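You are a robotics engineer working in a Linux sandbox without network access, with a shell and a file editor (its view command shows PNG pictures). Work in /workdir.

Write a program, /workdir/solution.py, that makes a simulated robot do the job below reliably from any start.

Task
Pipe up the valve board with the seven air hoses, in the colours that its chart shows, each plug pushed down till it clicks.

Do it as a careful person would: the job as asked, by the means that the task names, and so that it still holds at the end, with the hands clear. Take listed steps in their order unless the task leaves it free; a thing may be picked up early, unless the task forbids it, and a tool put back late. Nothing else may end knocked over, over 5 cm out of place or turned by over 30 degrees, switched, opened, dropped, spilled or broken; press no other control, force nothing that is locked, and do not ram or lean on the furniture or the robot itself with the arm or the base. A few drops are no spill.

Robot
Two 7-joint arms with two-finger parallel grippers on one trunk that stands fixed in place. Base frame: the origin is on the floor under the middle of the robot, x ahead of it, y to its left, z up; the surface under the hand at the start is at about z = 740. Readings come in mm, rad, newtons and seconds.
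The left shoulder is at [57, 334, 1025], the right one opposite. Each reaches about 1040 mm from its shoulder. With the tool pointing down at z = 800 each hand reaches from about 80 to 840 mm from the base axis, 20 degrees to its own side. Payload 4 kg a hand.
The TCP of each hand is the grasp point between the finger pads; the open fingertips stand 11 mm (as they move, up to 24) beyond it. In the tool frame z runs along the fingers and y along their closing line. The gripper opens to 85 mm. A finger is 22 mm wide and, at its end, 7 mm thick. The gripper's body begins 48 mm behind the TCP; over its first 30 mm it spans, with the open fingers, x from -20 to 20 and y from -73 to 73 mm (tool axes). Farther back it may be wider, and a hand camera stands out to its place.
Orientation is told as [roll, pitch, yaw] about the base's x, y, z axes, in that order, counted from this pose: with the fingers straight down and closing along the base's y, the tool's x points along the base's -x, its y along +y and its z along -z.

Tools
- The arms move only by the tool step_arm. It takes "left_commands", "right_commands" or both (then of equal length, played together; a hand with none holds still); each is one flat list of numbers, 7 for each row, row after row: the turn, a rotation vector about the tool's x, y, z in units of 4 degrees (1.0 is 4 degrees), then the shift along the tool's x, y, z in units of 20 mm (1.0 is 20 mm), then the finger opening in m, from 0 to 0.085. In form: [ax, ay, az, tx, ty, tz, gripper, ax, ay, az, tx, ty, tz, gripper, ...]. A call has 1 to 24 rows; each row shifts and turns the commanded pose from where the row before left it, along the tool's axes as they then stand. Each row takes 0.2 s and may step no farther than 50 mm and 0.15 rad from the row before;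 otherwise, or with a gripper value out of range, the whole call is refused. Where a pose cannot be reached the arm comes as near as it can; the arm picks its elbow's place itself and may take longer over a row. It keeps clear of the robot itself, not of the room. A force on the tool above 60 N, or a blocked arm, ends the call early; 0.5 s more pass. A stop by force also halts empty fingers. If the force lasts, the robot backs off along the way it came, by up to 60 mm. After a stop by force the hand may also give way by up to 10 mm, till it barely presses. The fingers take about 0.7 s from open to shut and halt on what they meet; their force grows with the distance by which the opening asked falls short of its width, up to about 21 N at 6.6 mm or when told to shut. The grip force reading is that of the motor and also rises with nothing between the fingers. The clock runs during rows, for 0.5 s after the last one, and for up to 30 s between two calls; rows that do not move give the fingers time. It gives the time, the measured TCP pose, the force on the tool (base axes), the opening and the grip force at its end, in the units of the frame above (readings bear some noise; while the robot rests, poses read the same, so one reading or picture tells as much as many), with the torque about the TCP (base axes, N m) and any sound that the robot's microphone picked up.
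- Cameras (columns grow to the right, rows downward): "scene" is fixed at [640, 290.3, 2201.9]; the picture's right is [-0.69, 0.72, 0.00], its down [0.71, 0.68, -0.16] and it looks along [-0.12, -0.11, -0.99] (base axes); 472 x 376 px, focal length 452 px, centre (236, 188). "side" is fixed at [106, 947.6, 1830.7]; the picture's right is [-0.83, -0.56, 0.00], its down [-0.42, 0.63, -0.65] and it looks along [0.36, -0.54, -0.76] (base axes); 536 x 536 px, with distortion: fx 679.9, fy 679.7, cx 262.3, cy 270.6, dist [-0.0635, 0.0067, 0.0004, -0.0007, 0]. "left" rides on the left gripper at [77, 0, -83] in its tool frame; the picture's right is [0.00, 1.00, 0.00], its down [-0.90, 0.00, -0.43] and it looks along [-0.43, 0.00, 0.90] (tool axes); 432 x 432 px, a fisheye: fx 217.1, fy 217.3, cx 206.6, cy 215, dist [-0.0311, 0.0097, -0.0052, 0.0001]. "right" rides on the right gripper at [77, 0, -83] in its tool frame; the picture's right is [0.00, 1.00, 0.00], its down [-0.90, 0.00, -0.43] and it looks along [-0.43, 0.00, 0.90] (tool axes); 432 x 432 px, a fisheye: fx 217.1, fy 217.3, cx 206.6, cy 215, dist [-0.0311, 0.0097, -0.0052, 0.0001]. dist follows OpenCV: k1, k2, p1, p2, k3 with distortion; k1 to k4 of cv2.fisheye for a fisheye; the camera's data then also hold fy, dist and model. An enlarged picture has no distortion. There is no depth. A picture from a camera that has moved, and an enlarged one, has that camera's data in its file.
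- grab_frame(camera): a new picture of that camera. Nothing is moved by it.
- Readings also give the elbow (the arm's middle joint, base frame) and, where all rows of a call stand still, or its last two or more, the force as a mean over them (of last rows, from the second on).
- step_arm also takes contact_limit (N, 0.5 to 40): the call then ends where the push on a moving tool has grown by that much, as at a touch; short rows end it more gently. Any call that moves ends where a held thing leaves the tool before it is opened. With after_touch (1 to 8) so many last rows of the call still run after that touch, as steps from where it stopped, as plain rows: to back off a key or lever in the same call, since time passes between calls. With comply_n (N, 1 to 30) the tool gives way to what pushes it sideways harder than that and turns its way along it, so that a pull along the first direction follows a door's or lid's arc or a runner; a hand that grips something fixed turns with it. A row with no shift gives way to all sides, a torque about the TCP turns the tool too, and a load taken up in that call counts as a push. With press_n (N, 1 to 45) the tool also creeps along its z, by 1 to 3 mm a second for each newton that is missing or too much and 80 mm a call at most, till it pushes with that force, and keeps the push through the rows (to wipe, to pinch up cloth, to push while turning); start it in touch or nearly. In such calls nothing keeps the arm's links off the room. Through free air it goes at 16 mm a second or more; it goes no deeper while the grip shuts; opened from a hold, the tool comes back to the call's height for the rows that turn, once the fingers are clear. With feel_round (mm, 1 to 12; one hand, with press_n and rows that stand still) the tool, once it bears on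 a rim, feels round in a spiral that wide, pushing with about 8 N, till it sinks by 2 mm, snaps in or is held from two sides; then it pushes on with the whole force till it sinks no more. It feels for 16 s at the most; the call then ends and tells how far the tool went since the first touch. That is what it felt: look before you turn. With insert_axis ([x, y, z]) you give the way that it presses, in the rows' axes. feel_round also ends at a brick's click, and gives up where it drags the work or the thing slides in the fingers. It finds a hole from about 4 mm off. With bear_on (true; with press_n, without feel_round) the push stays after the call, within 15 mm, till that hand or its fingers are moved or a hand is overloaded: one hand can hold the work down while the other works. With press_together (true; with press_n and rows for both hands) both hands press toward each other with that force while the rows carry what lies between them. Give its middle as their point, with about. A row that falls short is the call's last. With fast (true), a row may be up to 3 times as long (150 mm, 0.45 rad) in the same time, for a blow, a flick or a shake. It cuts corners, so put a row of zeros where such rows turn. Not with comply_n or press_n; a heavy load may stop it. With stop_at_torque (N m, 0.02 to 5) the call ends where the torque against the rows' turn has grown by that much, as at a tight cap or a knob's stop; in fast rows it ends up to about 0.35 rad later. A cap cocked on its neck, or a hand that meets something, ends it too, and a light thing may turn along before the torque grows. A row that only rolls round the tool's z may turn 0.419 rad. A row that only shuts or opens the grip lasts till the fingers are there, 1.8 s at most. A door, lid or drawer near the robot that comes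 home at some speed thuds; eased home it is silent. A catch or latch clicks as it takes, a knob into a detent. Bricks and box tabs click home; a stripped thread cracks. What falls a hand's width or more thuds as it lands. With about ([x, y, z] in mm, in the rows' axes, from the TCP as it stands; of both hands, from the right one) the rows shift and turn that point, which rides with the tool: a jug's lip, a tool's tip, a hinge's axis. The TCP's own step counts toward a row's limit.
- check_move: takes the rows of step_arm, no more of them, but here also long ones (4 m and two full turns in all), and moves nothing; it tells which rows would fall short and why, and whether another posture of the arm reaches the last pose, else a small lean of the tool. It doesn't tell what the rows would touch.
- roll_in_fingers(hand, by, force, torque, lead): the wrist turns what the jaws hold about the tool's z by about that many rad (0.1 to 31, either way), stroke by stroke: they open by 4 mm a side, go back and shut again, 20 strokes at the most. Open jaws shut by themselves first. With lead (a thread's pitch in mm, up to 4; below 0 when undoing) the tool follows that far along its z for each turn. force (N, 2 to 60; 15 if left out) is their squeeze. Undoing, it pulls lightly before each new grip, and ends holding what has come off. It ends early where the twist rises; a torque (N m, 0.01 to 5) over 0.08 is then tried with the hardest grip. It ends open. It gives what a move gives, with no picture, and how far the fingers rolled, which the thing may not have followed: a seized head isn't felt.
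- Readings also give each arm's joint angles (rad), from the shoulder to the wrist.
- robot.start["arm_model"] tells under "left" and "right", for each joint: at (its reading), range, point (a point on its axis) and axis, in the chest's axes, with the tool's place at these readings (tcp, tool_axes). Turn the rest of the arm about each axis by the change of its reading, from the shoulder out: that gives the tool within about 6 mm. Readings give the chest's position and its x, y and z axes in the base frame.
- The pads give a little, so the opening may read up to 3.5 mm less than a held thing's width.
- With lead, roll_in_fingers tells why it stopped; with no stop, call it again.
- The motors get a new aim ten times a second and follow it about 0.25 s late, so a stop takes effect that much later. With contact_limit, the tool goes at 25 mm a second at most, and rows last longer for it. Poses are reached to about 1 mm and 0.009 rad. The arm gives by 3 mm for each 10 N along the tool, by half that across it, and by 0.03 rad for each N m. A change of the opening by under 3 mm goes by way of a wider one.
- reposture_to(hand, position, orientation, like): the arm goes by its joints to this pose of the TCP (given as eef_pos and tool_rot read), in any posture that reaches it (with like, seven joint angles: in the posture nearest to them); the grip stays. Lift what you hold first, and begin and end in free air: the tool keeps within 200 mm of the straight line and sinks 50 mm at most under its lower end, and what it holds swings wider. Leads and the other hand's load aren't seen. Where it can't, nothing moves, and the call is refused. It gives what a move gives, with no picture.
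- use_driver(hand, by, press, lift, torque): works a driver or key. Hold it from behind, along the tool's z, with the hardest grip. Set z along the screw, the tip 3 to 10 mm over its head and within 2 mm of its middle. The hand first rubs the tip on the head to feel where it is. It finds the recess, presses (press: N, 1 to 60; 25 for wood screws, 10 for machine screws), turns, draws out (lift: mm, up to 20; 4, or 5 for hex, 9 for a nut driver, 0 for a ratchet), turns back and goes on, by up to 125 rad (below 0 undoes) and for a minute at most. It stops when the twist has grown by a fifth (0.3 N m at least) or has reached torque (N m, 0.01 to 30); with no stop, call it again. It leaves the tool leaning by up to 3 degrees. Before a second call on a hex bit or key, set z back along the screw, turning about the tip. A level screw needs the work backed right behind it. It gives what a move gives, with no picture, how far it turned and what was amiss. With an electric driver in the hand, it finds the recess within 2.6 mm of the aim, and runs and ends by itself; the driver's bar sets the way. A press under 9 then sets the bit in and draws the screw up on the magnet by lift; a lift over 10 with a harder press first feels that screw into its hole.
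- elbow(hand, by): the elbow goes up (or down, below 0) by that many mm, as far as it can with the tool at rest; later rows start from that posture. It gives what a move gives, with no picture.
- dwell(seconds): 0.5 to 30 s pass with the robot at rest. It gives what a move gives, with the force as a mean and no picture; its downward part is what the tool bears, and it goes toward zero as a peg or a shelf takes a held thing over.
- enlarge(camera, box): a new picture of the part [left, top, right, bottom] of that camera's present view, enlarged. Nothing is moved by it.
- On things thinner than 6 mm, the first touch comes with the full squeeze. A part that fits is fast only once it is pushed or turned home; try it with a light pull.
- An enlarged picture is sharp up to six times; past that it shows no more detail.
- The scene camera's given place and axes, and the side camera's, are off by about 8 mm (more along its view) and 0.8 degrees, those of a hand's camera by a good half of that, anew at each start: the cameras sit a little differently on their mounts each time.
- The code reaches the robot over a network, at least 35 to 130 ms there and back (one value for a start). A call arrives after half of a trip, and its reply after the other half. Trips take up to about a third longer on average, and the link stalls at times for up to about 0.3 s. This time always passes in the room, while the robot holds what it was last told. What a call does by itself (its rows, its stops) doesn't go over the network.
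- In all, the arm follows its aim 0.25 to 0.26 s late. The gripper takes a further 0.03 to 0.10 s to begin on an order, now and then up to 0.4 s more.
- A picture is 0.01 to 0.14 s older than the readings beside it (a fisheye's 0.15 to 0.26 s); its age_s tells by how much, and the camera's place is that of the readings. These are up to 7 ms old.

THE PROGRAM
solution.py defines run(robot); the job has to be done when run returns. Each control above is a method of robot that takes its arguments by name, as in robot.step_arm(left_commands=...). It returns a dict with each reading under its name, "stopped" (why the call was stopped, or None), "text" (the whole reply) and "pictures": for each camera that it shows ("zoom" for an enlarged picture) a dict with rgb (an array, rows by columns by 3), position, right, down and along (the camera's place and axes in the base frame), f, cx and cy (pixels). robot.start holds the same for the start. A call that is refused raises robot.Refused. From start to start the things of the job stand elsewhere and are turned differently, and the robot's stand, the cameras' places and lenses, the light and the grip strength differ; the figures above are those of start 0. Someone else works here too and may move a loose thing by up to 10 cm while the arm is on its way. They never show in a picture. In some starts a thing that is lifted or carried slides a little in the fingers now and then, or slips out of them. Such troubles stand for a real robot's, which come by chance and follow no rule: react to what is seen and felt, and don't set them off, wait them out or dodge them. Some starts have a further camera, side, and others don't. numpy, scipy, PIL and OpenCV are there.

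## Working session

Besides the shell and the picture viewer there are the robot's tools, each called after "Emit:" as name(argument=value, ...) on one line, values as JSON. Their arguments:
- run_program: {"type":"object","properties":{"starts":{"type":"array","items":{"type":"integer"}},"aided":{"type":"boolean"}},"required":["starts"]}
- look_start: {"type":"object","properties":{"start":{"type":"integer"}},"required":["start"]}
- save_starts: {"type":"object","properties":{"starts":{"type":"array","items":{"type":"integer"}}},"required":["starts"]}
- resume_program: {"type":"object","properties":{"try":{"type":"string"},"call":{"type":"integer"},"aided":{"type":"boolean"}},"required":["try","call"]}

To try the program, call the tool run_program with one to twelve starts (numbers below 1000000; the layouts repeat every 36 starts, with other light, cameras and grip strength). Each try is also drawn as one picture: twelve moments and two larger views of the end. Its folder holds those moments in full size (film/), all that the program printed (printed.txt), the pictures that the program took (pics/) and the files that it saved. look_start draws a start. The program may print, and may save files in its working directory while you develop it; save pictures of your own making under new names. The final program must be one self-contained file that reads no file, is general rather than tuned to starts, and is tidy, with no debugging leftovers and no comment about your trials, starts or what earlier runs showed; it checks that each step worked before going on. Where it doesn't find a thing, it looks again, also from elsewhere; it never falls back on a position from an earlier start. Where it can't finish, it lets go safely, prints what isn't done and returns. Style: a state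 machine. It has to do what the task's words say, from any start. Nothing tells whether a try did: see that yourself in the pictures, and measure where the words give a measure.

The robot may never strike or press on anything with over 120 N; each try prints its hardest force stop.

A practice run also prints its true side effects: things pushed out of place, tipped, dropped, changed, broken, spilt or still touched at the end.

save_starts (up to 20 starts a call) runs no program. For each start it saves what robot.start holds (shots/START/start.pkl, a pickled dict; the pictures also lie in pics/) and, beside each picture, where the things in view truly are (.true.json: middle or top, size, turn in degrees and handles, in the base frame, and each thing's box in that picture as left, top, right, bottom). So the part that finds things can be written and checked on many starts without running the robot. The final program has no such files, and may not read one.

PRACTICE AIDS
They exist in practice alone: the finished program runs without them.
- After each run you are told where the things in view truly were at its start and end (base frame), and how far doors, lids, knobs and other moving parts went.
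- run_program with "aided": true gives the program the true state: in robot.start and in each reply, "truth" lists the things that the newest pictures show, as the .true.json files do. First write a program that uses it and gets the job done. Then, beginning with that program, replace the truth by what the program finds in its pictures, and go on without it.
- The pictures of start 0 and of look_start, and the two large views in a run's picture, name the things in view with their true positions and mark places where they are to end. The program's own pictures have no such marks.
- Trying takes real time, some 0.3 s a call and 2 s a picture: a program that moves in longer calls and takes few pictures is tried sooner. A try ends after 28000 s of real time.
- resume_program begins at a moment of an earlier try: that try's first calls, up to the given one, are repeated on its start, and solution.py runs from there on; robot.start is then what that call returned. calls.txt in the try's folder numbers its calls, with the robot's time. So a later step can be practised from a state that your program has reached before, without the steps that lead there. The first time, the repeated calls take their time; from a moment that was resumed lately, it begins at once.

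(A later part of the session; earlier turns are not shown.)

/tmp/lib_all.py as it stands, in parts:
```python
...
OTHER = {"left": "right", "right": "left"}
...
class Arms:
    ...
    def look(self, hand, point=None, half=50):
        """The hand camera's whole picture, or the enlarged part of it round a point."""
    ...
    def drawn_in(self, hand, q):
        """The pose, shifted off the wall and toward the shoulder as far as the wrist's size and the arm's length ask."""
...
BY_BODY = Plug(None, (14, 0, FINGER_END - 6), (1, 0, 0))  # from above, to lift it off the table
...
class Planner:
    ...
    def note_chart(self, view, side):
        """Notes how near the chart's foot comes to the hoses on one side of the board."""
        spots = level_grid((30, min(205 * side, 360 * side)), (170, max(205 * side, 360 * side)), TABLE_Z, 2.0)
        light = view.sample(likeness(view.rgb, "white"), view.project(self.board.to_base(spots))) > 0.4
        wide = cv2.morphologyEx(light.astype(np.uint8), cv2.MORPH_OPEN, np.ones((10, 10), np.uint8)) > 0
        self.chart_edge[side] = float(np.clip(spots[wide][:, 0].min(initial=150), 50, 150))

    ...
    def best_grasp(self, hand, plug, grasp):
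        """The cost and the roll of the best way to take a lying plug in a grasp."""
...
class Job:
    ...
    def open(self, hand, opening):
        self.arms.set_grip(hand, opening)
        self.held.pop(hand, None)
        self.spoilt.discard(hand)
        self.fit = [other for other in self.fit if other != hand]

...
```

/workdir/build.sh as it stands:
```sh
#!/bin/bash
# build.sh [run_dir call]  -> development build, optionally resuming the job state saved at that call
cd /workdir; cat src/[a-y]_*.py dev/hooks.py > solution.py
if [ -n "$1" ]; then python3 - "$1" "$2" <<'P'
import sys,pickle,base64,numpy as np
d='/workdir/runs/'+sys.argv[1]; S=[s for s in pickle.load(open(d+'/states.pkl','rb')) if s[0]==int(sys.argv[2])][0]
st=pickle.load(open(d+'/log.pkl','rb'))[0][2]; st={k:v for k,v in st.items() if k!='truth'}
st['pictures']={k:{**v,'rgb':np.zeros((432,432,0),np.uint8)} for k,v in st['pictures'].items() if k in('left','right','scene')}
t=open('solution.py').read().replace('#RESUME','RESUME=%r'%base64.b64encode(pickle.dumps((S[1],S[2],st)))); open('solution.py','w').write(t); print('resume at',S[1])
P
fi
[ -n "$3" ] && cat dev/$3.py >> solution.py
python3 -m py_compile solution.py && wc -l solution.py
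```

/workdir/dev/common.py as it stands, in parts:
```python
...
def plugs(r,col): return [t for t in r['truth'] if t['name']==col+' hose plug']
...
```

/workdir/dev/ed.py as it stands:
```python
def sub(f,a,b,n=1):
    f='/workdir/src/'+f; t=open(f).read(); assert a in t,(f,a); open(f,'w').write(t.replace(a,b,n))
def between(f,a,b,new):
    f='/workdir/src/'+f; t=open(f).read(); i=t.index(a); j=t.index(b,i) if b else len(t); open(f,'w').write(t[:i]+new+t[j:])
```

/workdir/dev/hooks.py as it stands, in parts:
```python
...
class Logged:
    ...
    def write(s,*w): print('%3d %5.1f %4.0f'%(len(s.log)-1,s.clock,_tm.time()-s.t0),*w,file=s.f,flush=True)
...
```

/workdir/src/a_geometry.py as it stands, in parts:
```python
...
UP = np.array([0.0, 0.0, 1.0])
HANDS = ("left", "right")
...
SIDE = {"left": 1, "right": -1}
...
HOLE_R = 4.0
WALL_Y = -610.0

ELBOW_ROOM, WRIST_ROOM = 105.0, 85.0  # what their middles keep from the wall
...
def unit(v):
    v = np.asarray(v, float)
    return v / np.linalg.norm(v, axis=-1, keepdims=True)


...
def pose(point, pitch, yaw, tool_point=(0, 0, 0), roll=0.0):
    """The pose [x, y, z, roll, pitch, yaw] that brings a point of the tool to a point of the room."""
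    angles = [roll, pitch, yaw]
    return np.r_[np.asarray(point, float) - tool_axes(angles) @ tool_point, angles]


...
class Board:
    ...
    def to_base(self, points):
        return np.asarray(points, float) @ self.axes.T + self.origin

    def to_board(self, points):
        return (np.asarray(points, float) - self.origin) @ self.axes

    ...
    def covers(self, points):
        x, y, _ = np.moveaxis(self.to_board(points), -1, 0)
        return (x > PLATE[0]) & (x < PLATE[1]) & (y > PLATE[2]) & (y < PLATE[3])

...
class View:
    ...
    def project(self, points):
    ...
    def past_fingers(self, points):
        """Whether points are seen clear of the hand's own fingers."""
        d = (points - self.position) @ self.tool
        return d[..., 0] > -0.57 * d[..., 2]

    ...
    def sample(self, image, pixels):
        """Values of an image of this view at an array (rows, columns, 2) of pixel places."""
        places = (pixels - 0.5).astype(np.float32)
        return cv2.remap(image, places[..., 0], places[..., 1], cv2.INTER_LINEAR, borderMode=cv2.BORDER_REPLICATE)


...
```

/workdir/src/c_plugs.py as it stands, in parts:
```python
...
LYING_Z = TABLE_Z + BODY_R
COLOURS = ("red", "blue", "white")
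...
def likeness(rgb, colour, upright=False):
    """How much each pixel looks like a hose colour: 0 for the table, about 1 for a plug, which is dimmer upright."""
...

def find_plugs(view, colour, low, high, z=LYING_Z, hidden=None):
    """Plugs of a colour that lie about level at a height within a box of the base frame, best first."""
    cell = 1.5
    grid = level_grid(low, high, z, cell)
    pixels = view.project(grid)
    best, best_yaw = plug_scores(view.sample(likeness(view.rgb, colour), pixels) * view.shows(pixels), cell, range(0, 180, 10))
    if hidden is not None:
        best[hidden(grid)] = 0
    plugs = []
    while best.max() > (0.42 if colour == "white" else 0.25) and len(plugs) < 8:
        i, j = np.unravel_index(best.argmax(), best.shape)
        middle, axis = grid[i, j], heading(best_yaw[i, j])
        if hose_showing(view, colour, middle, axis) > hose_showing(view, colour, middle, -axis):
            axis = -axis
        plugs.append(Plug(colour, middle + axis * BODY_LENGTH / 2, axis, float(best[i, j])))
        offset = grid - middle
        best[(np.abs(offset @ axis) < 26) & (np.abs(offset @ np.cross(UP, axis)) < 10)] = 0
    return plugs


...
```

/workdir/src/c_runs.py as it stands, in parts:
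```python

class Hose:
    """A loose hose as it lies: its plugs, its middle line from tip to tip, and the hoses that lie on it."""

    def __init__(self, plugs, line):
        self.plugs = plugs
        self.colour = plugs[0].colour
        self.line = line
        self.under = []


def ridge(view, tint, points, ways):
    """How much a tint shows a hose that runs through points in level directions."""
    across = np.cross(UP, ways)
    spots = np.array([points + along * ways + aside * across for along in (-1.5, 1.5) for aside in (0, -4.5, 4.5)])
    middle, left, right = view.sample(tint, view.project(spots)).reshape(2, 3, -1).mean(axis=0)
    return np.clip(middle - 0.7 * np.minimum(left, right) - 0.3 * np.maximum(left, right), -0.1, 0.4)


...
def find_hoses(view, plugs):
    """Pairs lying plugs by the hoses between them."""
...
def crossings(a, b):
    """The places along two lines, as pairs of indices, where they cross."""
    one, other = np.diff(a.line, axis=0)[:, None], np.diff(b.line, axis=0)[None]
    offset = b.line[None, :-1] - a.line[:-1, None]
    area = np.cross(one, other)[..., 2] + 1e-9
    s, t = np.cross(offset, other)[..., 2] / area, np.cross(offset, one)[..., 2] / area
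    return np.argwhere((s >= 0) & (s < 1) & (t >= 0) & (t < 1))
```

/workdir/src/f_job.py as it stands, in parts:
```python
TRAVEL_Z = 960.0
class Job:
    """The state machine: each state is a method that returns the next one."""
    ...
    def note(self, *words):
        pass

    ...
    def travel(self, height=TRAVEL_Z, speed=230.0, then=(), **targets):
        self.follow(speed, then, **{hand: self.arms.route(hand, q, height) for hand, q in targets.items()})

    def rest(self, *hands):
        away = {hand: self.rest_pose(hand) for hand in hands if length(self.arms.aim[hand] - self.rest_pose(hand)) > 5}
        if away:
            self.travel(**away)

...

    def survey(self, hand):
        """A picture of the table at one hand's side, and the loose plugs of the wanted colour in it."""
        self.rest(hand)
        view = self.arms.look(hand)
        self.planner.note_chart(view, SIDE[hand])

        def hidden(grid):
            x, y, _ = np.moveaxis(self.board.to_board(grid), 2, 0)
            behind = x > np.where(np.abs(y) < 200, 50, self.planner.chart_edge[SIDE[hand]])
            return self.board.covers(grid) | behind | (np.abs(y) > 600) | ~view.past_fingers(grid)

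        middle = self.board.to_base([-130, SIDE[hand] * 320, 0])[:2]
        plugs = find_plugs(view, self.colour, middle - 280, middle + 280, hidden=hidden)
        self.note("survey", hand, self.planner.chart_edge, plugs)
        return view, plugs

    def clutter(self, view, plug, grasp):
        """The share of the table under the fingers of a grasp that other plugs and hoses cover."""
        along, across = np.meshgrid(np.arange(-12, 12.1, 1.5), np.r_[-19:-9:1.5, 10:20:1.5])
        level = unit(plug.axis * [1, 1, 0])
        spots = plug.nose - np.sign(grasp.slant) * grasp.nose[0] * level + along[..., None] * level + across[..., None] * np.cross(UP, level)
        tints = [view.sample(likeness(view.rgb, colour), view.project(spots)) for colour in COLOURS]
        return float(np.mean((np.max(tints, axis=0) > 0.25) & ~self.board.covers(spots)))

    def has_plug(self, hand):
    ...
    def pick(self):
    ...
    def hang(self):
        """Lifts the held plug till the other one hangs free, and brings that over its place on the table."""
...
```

View /workdir/v/m.png

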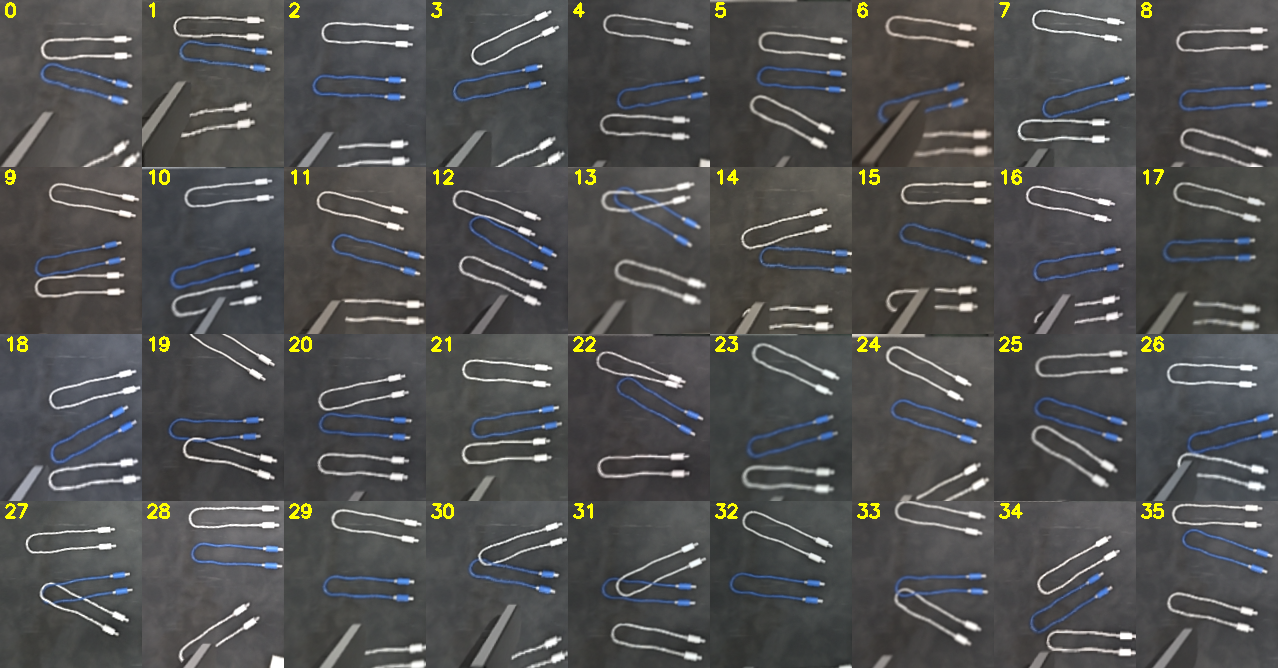

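```bash
cd /workdir && cat dev/ed.py dev/x2.py | head -40 && cat >> src/c_runs.py <<'E'


def unbroken(view, hose, index):
    """Near a place along a hose: the least share of its colour that shows, which is small where another lies on it."""
    first = max(index - 2, 0)
    part = hose.line[first:index + 4]
    steps = np.arange(0, len(part) - 1, 0.1)
    points = np.column_stack([np.interp(steps, range(len(part)), column) for column in part.T])
    across = unit(np.cross(UP, np.gradient(points, axis=0)))
    tint = cv2.GaussianBlur(likeness(view.rgb, hose.colour), (0, 0), 1.5)
    strip = view.sample(tint, view.project(points + np.arange(-4, 4.1, 0.5)[:, None, None] * across))
    best = strip[:, 0]
    for column in strip.T[1:]:
        best = np.minimum(np.maximum(np.maximum(np.r_[best[1:], 0], np.r_[0, best[:-1]]), best), column)
    return float(best.max() / max(np.median(strip.max(axis=0)), 0.1))
E
cat > /tmp/e.py <<'E'
from ed import *
between('src/f_job.py','    def survey(self, hand):','    def clutter(self','''    def survey(self, hand):
        """Looks over the table at one hand's side: notes the loose hoses there, and which lie on which."""
        arms, side = self.arms, SIDE[hand]
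        self.travel(**{hand: arms.drawn_in(hand, pose(self.board.to_base([-120, side * 400, TRAVEL_Z + 15]), -15, side * 90))})
        view = arms.look(hand)
        self.planner.note_chart(view, side)

        def hidden(grid):
            x, y, _ = np.moveaxis(self.board.to_board(grid), 2, 0)
            behind = x > np.where(np.abs(y) < 200, 50, self.planner.chart_edge[side])
            return self.board.covers(grid) | behind | (x < TABLE_FRONT) | (np.abs(y) > 590) | ~view.past_fingers(grid)

        middle = self.board.to_base([-130, side * 340, 0])[:2]
        hoses = find_hoses(view, [plug for colour in COLOURS for plug in find_plugs(view, colour, middle - 250, middle + 250, hidden)])
        for a, b in itertools.combinations(hoses, 2):
            for i, j in crossings(a, b)[:4] if a.colour != b.colour else ():
                near = arms.look(hand, a.line[i], 36)
                self.note("crossing", a.colour, unbroken(near, a, i), b.colour, unbroken(near, b, j))
                lower, upper = (a, b) if unbroken(near, a, i) < unbroken(near, b, j) else (b, a)
                lower.under.append(upper)
        self.note("survey", hand, self.planner.chart_edge, [(h.colour, len(h.plugs), len(h.under)) for h in hoses])
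        return view, hoses

''')
sub('src/c_plugs.py','def find_plugs(view, colour, low, high, z=LYING_Z, hidden=None):\n    """Plugs of a colour that lie about level at a height within','def find_plugs(view, colour, low, high, hidden, z=LYING_Z):\n    """Plugs of a colour that lie about level at a height within')
sub('src/c_plugs.py','    if hidden is not None:\n        best[hidden(grid)] = 0\n','    best[hidden(grid)] = 0\n')
sub('src/a_geometry.py','WALL_Y = -610.0\n','TABLE_FRONT = -315.0\nWALL_Y = -610.0\n')
E
PYTHONPATH=dev python3 /tmp/e.py && cat > dev/x3.py <<'E'

def _x(self):
    for h in HANDS:
        self.survey(h)
    raise SystemExit
Job.calibrate=_x
E
./build.sh "" "" x3
```

```text
def sub(f,a,b,n=1):
    f='/workdir/src/'+f; t=open(f).read(); assert a in t,(f,a); open(f,'w').write(t.replace(a,b,n))
def between(f,a,b,new):
    f='/workdir/src/'+f; t=open(f).read(); i=t.index(a); j=t.index(b,i) if b else len(t); open(f,'w').write(t[:i]+new+t[j:])

def _insert(self):
    arms=self.arms; R=self.robot
    for hand,off in (('right',(3.5,0)),('right',(0,4.5)),('right',(-5,0)),('right',(0,0)),('left',(-3,-3)),('left',(5,2))):
        port=self.board.port(self.ports[hand]); o=np.r_[off,0]
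        arms.go(60,**{hand:shifted(self.over_port(hand,17),o)}); arms.settle(hand,shifted(self.over_port(hand,17),o))
        arms.move(options={"contact_limit": 3}, **{hand: shifted(self.over_port(hand, 4),o)})
        self.note("entered",hand,off, self.held[hand].from_tool(arms.measured(hand)).nose - port, arms.force(hand), bool(arms.reading["stopped"]))
        t=R.clock
        arms.move(options=dict(press_n=6,feel_round=6,insert_axis=(-UP@tool_axes(arms.aim[hand][3:])).tolist()),**{hand:arms.aim[hand]})
        arms.take_bearings(hand)
        self.note("felt",R.clock-t,self.held[hand].from_tool(arms.measured(hand)).nose - port, arms.force(hand),arms.reading['text'].split('chest axes')[1].split('\n',1)[1][:300])
        arms.go(40,**{hand:shifted(arms.aim[hand],14*UP)})
        self.in_hand(hand)
    raise SystemExit
Job.insert=_insert
1651 solution.pyTraceback (most recent call last):
  File "/tmp/e.py", line 2, in <module>
    between('src/f_job.py','    def survey(self, hand):','    def clutter(self','''    def survey(self, hand):
    ~~~~~~~^^^^^^^^^^^^^^^^^^^^^^^^^^^^^^^^^^^^^^^^^^^^^^^^^^^^^^^^^^^^^^^^^^^^^^^^^^^^^^^^^^^^^^^^^^^^^^^^^^^
            """Looks over the table at one hand's side: notes the loose hoses there, and which lie on which."""
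            ^^^^^^^^^^^^^^^^^^^^^^^^^^^^^^^^^^^^^^^^^^^^^^^^^^^^^^^^^^^^^^^^^^^^^^^^^^^^^^^^^^^^^^^^^^^^^^^^^^^
    ...<20 lines>...
    
    
    ''')
    ^^^^
  File "/workdir/dev/ed.py", line 4, in between
    f='/workdir/src/'+f; t=open(f).read(); i=t.index(a); j=t.index(b,i) if b else len(t); open(f,'w').write(t[:i]+new+t[j:])
                           ~~~~^^^
FileNotFoundError: [Errno 2] No such file or directory: '/workdir/src/src/f_job.py'
cat: dev/x3.py: No such file or directory
```

```bash
cd /workdir && sed -i "s#'src/#'#g" /tmp/e.py && PYTHONPATH=dev python3 /tmp/e.py && cat > dev/x3.py <<'E'

def _x(self):
    for h in HANDS:
        self.survey(h)
    raise SystemExit
Job.calibrate=_x
E
./build.sh "" "" x3; grep -c "def unbroken" solution.py
```

```text
1664 solution.py
1
```

Emit:
run_program(starts=[7,13,15,17,28,31,33], aided=true)

```text
start 7: the program ran to its end; ended at 13 s after 10 calls; force stops 0; side effects: none; picture: runs/027_start7/film.png
truly, at the start (base frame, mm): red air hose middle [308.0, 390.0, 743.0]; red hose plug middle [333.0, 280.0, 746.0], turned -157.0 degrees; red hose plug middle [370.0, 295.0, 746.0], turned -157.0 degrees; blue air hose middle [505.0, 421.0, 745.0]; blue hose plug middle [450.0, 323.0, 746.0], turned -23.0 degrees; blue hose plug middle [479.0, 311.0, 746.0], turned -20.0 degrees; blue air hose middle [533.0, -282.0, 743.0]; blue hose plug middle [483.0, -180.0, 746.0], turned -164.0 degrees; blue hose plug middle [521.0, -169.0, 746.0], turned 16.0 degrees; blue air hose middle [623.0, 460.0, 743.0]; blue hose plug middle [605.0, 348.0, 746.0], turned -180.0 degrees; blue hose plug middle [645.0, 349.0, 746.0], turned 1.0 degrees; white air hose middle [348.0, -307.0, 743.0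]; white hose plug middle [344.0, -193.0, 746.0], turned 171.0 degrees; white hose plug middle [384.0, -199.0, 746.0], turned 171.0 degrees; white air hose middle [526.0, 451.0, 745.0]
truly, at the end (base frame, mm): red air hose middle [308.0, 390.0, 743.0]; red hose plug middle [333.0, 280.0, 746.0], turned -157.0 degrees; red hose plug middle [370.0, 295.0, 746.0], turned -157.0 degrees; blue air hose middle [505.0, 421.0, 745.0]; blue hose plug middle [450.0, 323.0, 746.0], turned -23.0 degrees; blue hose plug middle [479.0, 311.0, 746.0], turned -20.0 degrees; blue air hose middle [533.0, -282.0, 743.0]; blue hose plug middle [483.0, -180.0, 746.0], turned -164.0 degrees; blue hose plug middle [521.0, -169.0, 746.0], turned 16.0 degrees; blue air hose middle [623.0, 460.0, 743.0]; blue hose plug middle [605.0, 348.0, 746.0], turned -180.0 degrees; blue hose plug middle [645.0, 349.0, 746.0], turned 1.0 degrees; white air hose middle [348.0, -307.0, 743.0]; white hose plug middle [344.0, -193.0, 746.0], turned 171.0 degrees; white hose plug middle [384.0, -199.0, 746.0], turned 171.0 degrees; white air hose middle [526.0, 451.0, 745.0]

start 13: the program ran to its end; ended at 15 s after 12 calls; force stops 0; side effects: none; picture: runs/027_start13/film.png
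truly, at the start (base frame, mm): red air hose middle [461.0, 444.0, 743.0]; red hose plug middle [420.0, 338.0, 746.0], turned 169.0 degrees; red hose plug middle [460.0, 330.0, 746.0], turned -10.0 degrees; blue air hose middle [527.0, 450.0, 743.0]; blue hose plug middle [500.0, 340.0, 746.0], turned 176.0 degrees; blue hose plug middle [540.0, 337.0, 746.0], turned -3.0 degrees; blue air hose middle [441.0, -293.0, 744.0]; blue hose plug middle [476.0, -185.0, 746.0], turned 150.0 degrees; blue hose plug middle [518.0, -206.0, 746.0], turned 149.0 degrees; blue air hose middle [650.0, 424.0, 744.0]; blue hose plug middle [667.0, 315.0, 746.0], turned 18.0 degrees; blue hose plug middle [703.0, 320.0, 746.0], turned 20.0 degrees; white air hose middle [418.0, -316.0, 744.0]; white hose plug middle [387.0, -200.0, 746.0], turned -168.0 degrees; white hose plug middle [420.0, -210.0, 747.0], turned -155.0 degrees; white air hose middle [595.0, 420.0, 743.0]
truly, at the end (base frame, mm): red air hose middle [461.0, 444.0, 743.0]; red hose plug middle [420.0, 338.0, 746.0], turned 169.0 degrees; red hose plug middle [460.0, 330.0, 746.0], turned -10.0 degrees; blue air hose middle [527.0, 450.0, 743.0]; blue hose plug middle [500.0, 340.0, 746.0], turned 176.0 degrees; blue hose plug middle [540.0, 337.0, 746.0], turned -3.0 degrees; blue air hose middle [441.0, -293.0, 744.0]; blue hose plug middle [476.0, -185.0, 746.0], turned 150.0 degrees; blue hose plug middle [518.0, -206.0, 746.0], turned 149.0 degrees; blue air hose middle [650.0, 424.0, 744.0]; blue hose plug middle [667.0, 315.0, 746.0], turned 18.0 degrees; blue hose plug middle [703.0, 320.0, 746.0], turned 20.0 degrees; white air hose middle [418.0, -316.0, 744.0]; white hose plug middle [387.0, -200.0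, 746.0], turned -168.0 degrees; white hose plug middle [420.0, -210.0, 747.0], turned -155.0 degrees; white air hose middle [595.0, 420.0, 743.0]

start 15: the program ran to its end; ended at 12 s after 10 calls; force stops 0; side effects: none; picture: runs/027_start15/film.png
truly, at the start (base frame, mm): red air hose middle [514.0, 395.0, 745.0]; red hose plug middle [452.0, 300.0, 747.0], turned 169.0 degrees; red hose plug middle [495.0, 281.0, 747.0], turned 172.0 degrees; blue air hose middle [512.0, 375.0, 744.0]; blue hose plug middle [536.0, 250.0, 746.0], turned -164.0 degrees; blue hose plug middle [577.0, 296.0, 746.0], turned -160.0 degrees; blue air hose middle [565.0, -332.0, 743.0]; blue hose plug middle [573.0, -218.0, 746.0], turned 165.0 degrees; blue hose plug middle [612.0, -228.0, 746.0], turned -14.0 degrees; blue air hose middle [700.0, 358.0, 743.0]; blue hose plug middle [705.0, 245.0, 746.0], turned -168.0 degrees; blue hose plug middle [744.0, 254.0, 746.0], turned 13.0 degrees; white air hose middle [453.0, -330.0, 743.0]; white hose plug middle [430.0, -218.0, 746.0], turned -179.0 degrees; white hose plug middle [470.0, -218.0, 746.0], turned -179.0 degrees; white air hose middle [618.0, 396.0, 743.0]
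truly, at the end (base frame, mm): red air hose middle [514.0, 395.0, 745.0]; red hose plug middle [452.0, 300.0, 747.0], turned 169.0 degrees; red hose plug middle [495.0, 281.0, 747.0], turned 172.0 degrees; blue air hose middle [512.0, 375.0, 744.0]; blue hose plug middle [536.0, 250.0, 746.0], turned -164.0 degrees; blue hose plug middle [577.0, 296.0, 746.0], turned -160.0 degrees; blue air hose middle [565.0, -332.0, 743.0]; blue hose plug middle [573.0, -218.0, 746.0], turned 165.0 degrees; blue hose plug middle [612.0, -228.0, 746.0], turned -14.0 degrees; blue air hose middle [700.0, 358.0, 743.0]; blue hose plug middle [705.0, 245.0, 746.0], turned -168.0 degrees; blue hose plug middle [744.0, 254.0, 746.0], turned 13.0 degrees; white air hose middle [453.0, -330.0, 743.0]; white hose plug middle [430.0, -218.0, 746.0], turned -179.0 degrees; white hose plug middle [470.0, -218.0, 746.0], turned -179.0 degrees; white air hose middle [618.0, 396.0, 743.0]

start 17: the program ran to its end; ended at 13 s after 10 calls; force stops 0; side effects: none; picture: runs/027_start17/film.png
truly, at the start (base frame, mm): red air hose middle [445.0, 418.0, 743.0]; red hose plug middle [430.0, 305.0, 746.0], turned -178.0 degrees; red hose plug middle [470.0, 307.0, 746.0], turned 3.0 degrees; blue air hose middle [514.0, 411.0, 743.0]; blue hose plug middle [519.0, 298.0, 746.0], turned -168.0 degrees; blue hose plug middle [558.0, 306.0, 746.0], turned 13.0 degrees; blue air hose middle [591.0, -324.0, 743.0]; blue hose plug middle [566.0, -213.0, 746.0], turned -178.0 degrees; blue hose plug middle [606.0, -211.0, 746.0], turned 3.0 degrees; blue air hose middle [655.0, 439.0, 745.0]; blue hose plug middle [705.0, 337.0, 747.0], turned -132.0 degrees;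 blue hose plug middle [743.0, 366.0, 747.0], turned -132.0 degrees; white air hose middle [465.0, -302.0, 743.0]; white hose plug middle [473.0, -189.0, 746.0], turned 165.0 degrees; white hose plug middle [512.0, -199.0, 746.0], turned 165.0 degrees; white air hose middle [678.0, 424.0, 744.0]
truly, at the end (base frame, mm): red air hose middle [445.0, 418.0, 743.0]; red hose plug middle [430.0, 305.0, 746.0], turned -178.0 degrees; red hose plug middle [470.0, 307.0, 746.0], turned 3.0 degrees; blue air hose middle [514.0, 411.0, 743.0]; blue hose plug middle [519.0, 298.0, 746.0], turned -168.0 degrees; blue hose plug middle [558.0, 306.0, 746.0], turned 13.0 degrees; blue air hose middle [591.0, -324.0, 743.0]; blue hose plug middle [566.0, -213.0, 746.0], turned -178.0 degrees; blue hose plug middle [606.0, -211.0, 746.0], turned 3.0 degrees; blue air hose middle [655.0, 439.0, 745.0]; blue hose plug middle [705.0, 337.0, 747.0], turned -132.0 degrees; blue hose plug middle [743.0, 366.0, 747.0], turned -132.0 degrees; white air hose middle [465.0, -302.0, 743.0]; white hose plug middle [473.0, -189.0, 746.0], turned 165.0 degrees; white hose plug middle [512.0, -199.0, 746.0], turned 165.0 degrees; white air hose middle [678.0, 424.0, 744.0]

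start 28: the program ran to its end; ended at 12 s after 10 calls; force stops 0; side effects: none; picture: runs/027_start28/film.png
truly, at the start (base frame, mm): red air hose middle [443.0, 372.0, 743.0]; red hose plug middle [389.0, 272.0, 746.0], turned 14.0 degrees; red hose plug middle [427.0, 260.0, 746.0], turned -18.0 degrees; blue air hose middle [536.0, 394.0, 746.0]; blue hose plug middle [476.0, 293.0, 747.0], turned 165.0 degrees; blue hose plug middle [528.0, 283.0, 746.0], turned 169.0 degrees; blue air hose middle [476.0, -326.0, 743.0]; blue hose plug middle [463.0, -213.0, 746.0], turned 176.0 degrees; blue hose plug middle [503.0, -215.0, 746.0], turned -3.0 degrees; blue air hose middle [641.0, 387.0, 743.0]; blue hose plug middle [659.0, 275.0, 746.0], turned -161.0 degrees; blue hose plug middle [697.0, 288.0, 746.0], turned 20.0 degrees; white air hose middle [386.0, -335.0, 743.0]; white hose plug middle [366.0, -223.0, 746.0], turned -180.0 degrees; white hose plug middle [406.0, -223.0, 746.0], turned 180.0 degrees; white air hose middle [542.0, 357.0, 743.0]
truly, at the end (base frame, mm): red air hose middle [443.0, 372.0, 743.0]; red hose plug middle [389.0, 272.0, 746.0], turned 14.0 degrees; red hose plug middle [427.0, 260.0, 746.0], turned -18.0 degrees; blue air hose middle [536.0, 394.0, 746.0]; blue hose plug middle [476.0, 293.0, 747.0], turned 165.0 degrees; blue hose plug middle [528.0, 283.0, 746.0], turned 169.0 degrees; blue air hose middle [476.0, -326.0, 743.0]; blue hose plug middle [463.0, -213.0, 746.0], turned 176.0 degrees; blue hose plug middle [503.0, -215.0, 746.0], turned -3.0 degrees; blue air hose middle [641.0, 387.0, 743.0]; blue hose plug middle [659.0, 275.0, 746.0], turned -161.0 degrees; blue hose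 plug middle [697.0, 288.0, 746.0], turned 20.0 degrees; white air hose middle [386.0, -335.0, 743.0]; white hose plug middle [366.0, -223.0, 746.0], turned -180.0 degrees; white hose plug middle [406.0, -223.0, 746.0], turned 180.0 degrees; white air hose middle [542.0, 357.0, 743.0]

start 31: the program ran to its end; ended at 16 s after 14 calls; force stops 0; side effects: none; picture: runs/027_start31/film.png
truly, at the start (base frame, mm): red air hose middle [361.0, 351.0, 743.0]; red hose plug middle [327.0, 243.0, 746.0], turned 172.0 degrees; red hose plug middle [367.0, 238.0, 746.0], turned -7.0 degrees; blue air hose middle [452.0, 342.0, 743.0]; blue hose plug middle [440.0, 229.0, 746.0], turned -177.0 degrees; blue hose plug middle [480.0, 232.0, 746.0], turned 4.0 degrees; blue air hose middle [504.0, -403.0, 744.0]; blue hose plug middle [494.0, -290.0, 747.0], turned -139.0 degrees; blue hose plug middle [532.0, -293.0, 746.0], turned -1.0 degrees; blue air hose middle [685.0, 320.0, 743.0]; blue hose plug middle [625.0, 225.0, 746.0], turned 158.0 degrees; blue hose plug middle [661.0, 208.0, 746.0], turned -21.0 degrees; white air hose middle [467.0, -377.0, 744.0]; white hose plug middle [403.0, -283.0, 746.0], turned -157.0 degrees; white hose plug middle [439.0, -266.0, 746.0], turned -156.0 degrees; white air hose middle [536.0, 313.0, 743.0]
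truly, at the end (base frame, mm): red air hose middle [361.0, 351.0, 743.0]; red hose plug middle [327.0, 243.0, 746.0], turned 172.0 degrees; red hose plug middle [367.0, 238.0, 746.0], turned -7.0 degrees; blue air hose middle [452.0, 342.0, 743.0]; blue hose plug middle [440.0, 229.0, 746.0], turned -177.0 degrees; blue hose plug middle [480.0, 232.0, 746.0], turned 4.0 degrees; blue air hose middle [504.0, -403.0, 744.0]; blue hose plug middle [494.0, -290.0, 747.0], turned -139.0 degrees; blue hose plug middle [532.0, -293.0, 746.0], turned -1.0 degrees; blue air hose middle [685.0, 320.0, 743.0]; blue hose plug middle [625.0, 225.0, 746.0], turned 158.0 degrees; blue hose plug middle [661.0, 208.0, 746.0], turned -21.0 degrees; white air hose middle [467.0, -377.0, 744.0]; white hose plug middle [403.0, -283.0, 746.0], turned -157.0 degrees; white hose plug middle [439.0, -266.0, 746.0], turned -156.0 degrees; white air hose middle [536.0, 313.0, 743.0]

start 33: the program ran to its end; ended at 16 s after 8 calls; force stops 0; side effects: none; picture: runs/027_start33/film.png
truly, at the start (base frame, mm): red air hose middle [368.0, 370.0, 743.0]; red hose plug middle [353.0, 258.0, 746.0], turned -178.0 degrees; red hose plug middle [393.0, 260.0, 746.0], turned 3.0 degrees; blue air hose middle [444.0, 326.0, 743.0]; blue hose plug middle [440.0, 213.0, 746.0], turned -172.0 degrees; blue hose plug middle [480.0, 219.0, 746.0], turned 9.0 degrees; blue air hose middle [496.0, -392.0, 744.0]; blue hose plug middle [473.0, -283.0, 746.0], turned 3.0 degrees; blue hose plug middle [509.0, -278.0, 746.0], turned -2.0 degrees; blue air hose middle [612.0, 329.0, 743.0]; blue hose plug middle [656.0, 224.0, 746.0], turned -152.0 degrees; blue hose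 plug middle [689.0, 246.0, 746.0], turned 36.0 degrees; white air hose middle [326.0, -399.0, 743.0]; white hose plug middle [326.0, -285.0, 746.0], turned 169.0 degrees; white hose plug middle [366.0, -293.0, 746.0], turned 169.0 degrees; white air hose middle [526.0, 326.0, 743.0]
truly, at the end (base frame, mm): red air hose middle [368.0, 370.0, 743.0]; red hose plug middle [353.0, 258.0, 746.0], turned -178.0 degrees; red hose plug middle [393.0, 260.0, 746.0], turned 3.0 degrees; blue air hose middle [444.0, 326.0, 743.0]; blue hose plug middle [440.0, 213.0, 746.0], turned -172.0 degrees; blue hose plug middle [480.0, 219.0, 746.0], turned 9.0 degrees; blue air hose middle [496.0, -392.0, 744.0]; blue hose plug middle [473.0, -283.0, 746.0], turned 3.0 degrees; blue hose plug middle [509.0, -278.0, 746.0], turned -2.0 degrees; blue air hose middle [612.0, 329.0, 743.0]; blue hose plug middle [656.0, 224.0, 746.0], turned -152.0 degrees; blue hose plug middle [689.0, 246.0, 746.0], turned 36.0 degrees; white air hose middle [326.0, -399.0, 743.0]; white hose plug middle [326.0, -285.0, 746.0], turned 169.0 degrees; white hose plug middle [366.0, -293.0, 746.0], turned 169.0 degrees; white air hose middle [526.0, 326.0, 743.0]
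```

```bash
cd /workdir && for s in 7 13 15 17 28 31 33; do echo $s $(grep -E "crossing|survey|Error" runs/027_start$s/notes.txt | cut -c15- | sed -E "s/crossing//; s/\{.*\}//; s/[(),']//g; s/(blue|white|red)/\U&/g; s/LUE|HITE|ED//g"); done; python3 - <<'E'
import pickle,cv2,numpy as np
ims=[]
for s in (7,13,15,17,28,31,33):
    for n,k,r in pickle.load(open('/workdir/runs/027_start%d/log.pkl'%s,'rb')):
        if n=='enlarge':
            im=cv2.resize(r['pictures']['zoom']['rgb'][66:366,66:366],(160,160),interpolation=cv2.INTER_AREA); cv2.putText(im,str(s),(4,16),0,0.6,(255,255,0),2); ims.append(im)
while len(ims)%8: ims.append(ims[0]*0)
cv2.imwrite('/workdir/v/m.png',np.vstack([np.hstack(ims[i:i+8]) for i in range(0,len(ims),8)])[...,::-1])
E
```

```text
7 W 1.0 B 0.0 W 0.0 B 0.98 W 0.0 B 0.98 W 1.0 B 0.0 survey left [W 2 2 B 2 2 B 2 0 R 1 0 W 1 0] survey right [W 2 0 W 2 0 B 1 0 B 1 0]
13 W 0.22 B 0.91 W 0.0 B 0.9 survey left [W 2 2 B 2 0 B 2 0 R 2 0] W 0.99 B 0.0 W 0.0 B 0.98 W 1.0 B 0.0 W 0.0 B 0.97 survey right [W 2 0 W 2 2 B 2 2]
15 B 0.0 R 0.99 B 0.96 R 0.0 B 0.0 R 0.98 B 0.0 R 0.98 survey left [W 2 0 B 2 3 R 2 1 B 2 0] survey right [W 2 0 W 2 0 B 2 0]
17 W 1.0 B 0.0 W 0.0 B 0.97 W 0.0 B 0.97 W 0.0 B 0.97 survey left [W 2 3 B 2 1 B 2 0 R 2 0] survey right [W 1 0 W 2 0 B 2 0]
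28 W 0.0 B 0.96 W 1.0 B 0.0 W 0.0 B 0.97 W 0.0 B 0.0 survey left [W 2 2 B 2 0 B 2 2 R 2 0] survey right [W 2 0 W 2 0 B 2 0]
31 survey left [W 2 0 R 2 0 B 2 0 B 2 0] W 0.0 B 0.98 W 1.0 B 0.0 W 0.0 B 0.98 W 1.0 B 0.0 W 1.0 B 0.0 W 0.0 B 0.99 W 1.0 B 0.0 W 0.0 B 0.97 survey right [W 1 2 W 1 2 B 1 2 B 1 2 W 2 0]
33 survey left [W 2 0 B 2 0 R 2 0 B 2 0] W 0.0 B 0.88 W 0.0 B 0.97 survey right [W 2 2 W 2 0 B 2 0]
```

View /workdir/v/m.png

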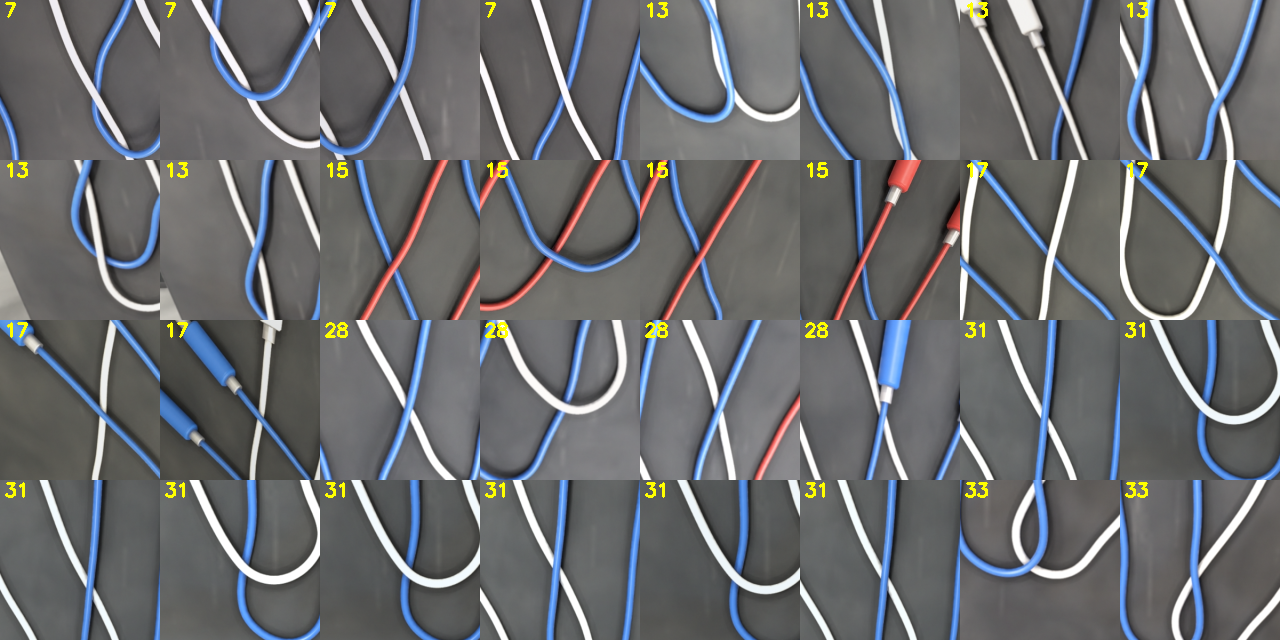

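```bash
cd /workdir && python3 - <<'E'
import pickle,cv2,numpy as np
ims=[]
for s,k in ((7,0),(7,1),(31,1)):
    L=[r for n,_,r in pickle.load(open('/workdir/runs/027_start%d/log.pkl'%s,'rb')) if n=='grab_frame']
    ims.append(list(L[k]['pictures'].values())[0]['rgb'])
cv2.imwrite('/workdir/v/m.png',np.hstack(ims)[...,::-1])
E
```

```text
(no output)
```

View /workdir/v/m.png

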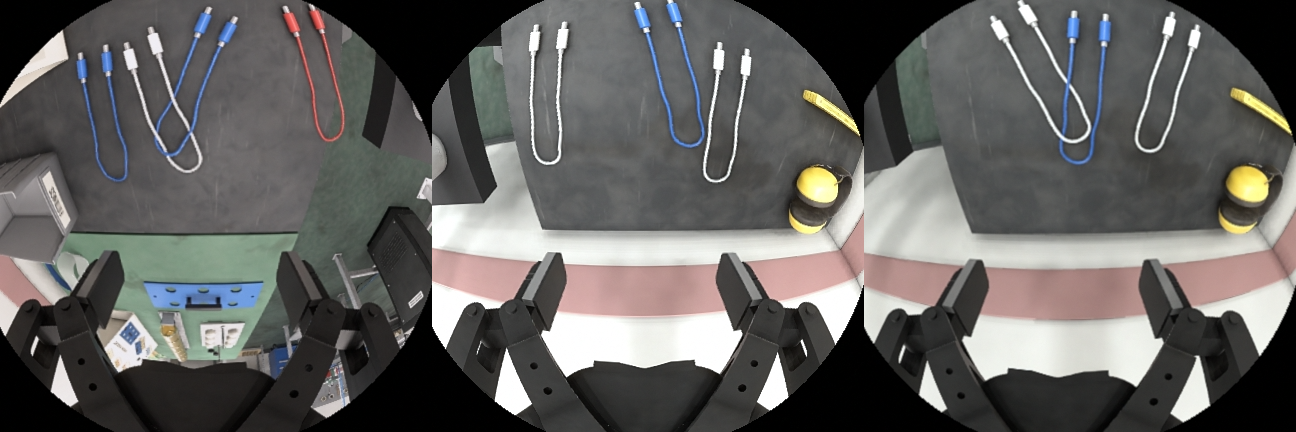

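```bash
cd /workdir && cat > /tmp/e.py <<'E'
from ed import *
sub('f_job.py','[-120, side * 400, TRAVEL_Z + 15]), -15, side * 90','[-130, side * 395, TRAVEL_Z + 15]), -5, side * 90')
between('f_job.py','                lower, upper = (a, b)','        self.note("survey"','''                under = unbroken(near, a, i) < unbroken(near, b, j)
                a.weave.append((i, under))
                b.weave.append((j, not under))
''')
sub('f_job.py','[(h.colour, len(h.plugs), len(h.under)) for h in hoses]','[(h.colour, len(h.plugs), "".join("OU"[int(u)] for _, u in sorted(h.weave))) for h in hoses]')
between('c_runs.py','class Hose','def ridge','''class Hose:
    """A loose hose as it lies: its plugs and its middle line from tip to tip."""

    def __init__(self, plugs, line):
        self.plugs = plugs
        self.colour = plugs[0].colour
        self.line = line
        self.weave = []  # where along the line it crosses another hose, and whether it is the lower one there

    def tangle(self, plug):
        """How often the hose changes between over and under another one, if it is lifted by a plug."""
        under = [False] + [lower for _, lower in sorted(self.weave, reverse=plug is not self.plugs[0])]
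        return sum(a != b for a, b in zip(under, under[1:]))


''')
E
PYTHONPATH=dev python3 /tmp/e.py && cat > dev/x4.py <<'E'

def _others(self,tag):
    T=self.robot.truth; self.robot.write('LIFT',tag,[(t['name'][:1],int(t['centre'][2])) for t in T if t['name'].endswith('air hose') and t['centre'][2]>750])
def _x(self):
    opts=[]
    for h in HANDS:
        view,hoses=self.survey(h)
        for H in hoses:
            for p in H.plugs:
                c,roll=self.planner.best_grasp(h,p,BY_BODY)
                if H.weave and max(g.tangle(g.plugs[0]) for g in hoses)>1 and c<200: opts.append((H.tangle(p)+c/1000+self.clutter(view,p,BY_BODY),h,p,roll,view,H))
        self.rest(h)
    if not opts: raise SystemExit
    c,h,p,roll,view,H=min(opts,key=lambda o:o[0])
    self.robot.write('LIFT choice',c,h,p,[round(o[0],1) for o in opts])
    self.hand,self.plug,self.roll,self.grasp,self.seen_from,self.colour=h,p,roll,BY_BODY,view.position,p.colour
    self.yaws={h:SIDE[h]*270,OTHER[h]:SIDE[h]*10}
    self.pick(); self.hang(); self.arms.look(OTHER[h]); _others(self,'low'); self.note('peek')
    raise SystemExit
Job.next_line=_x
E
./build.sh "" "" x4
```

```text
1684 solution.py
```

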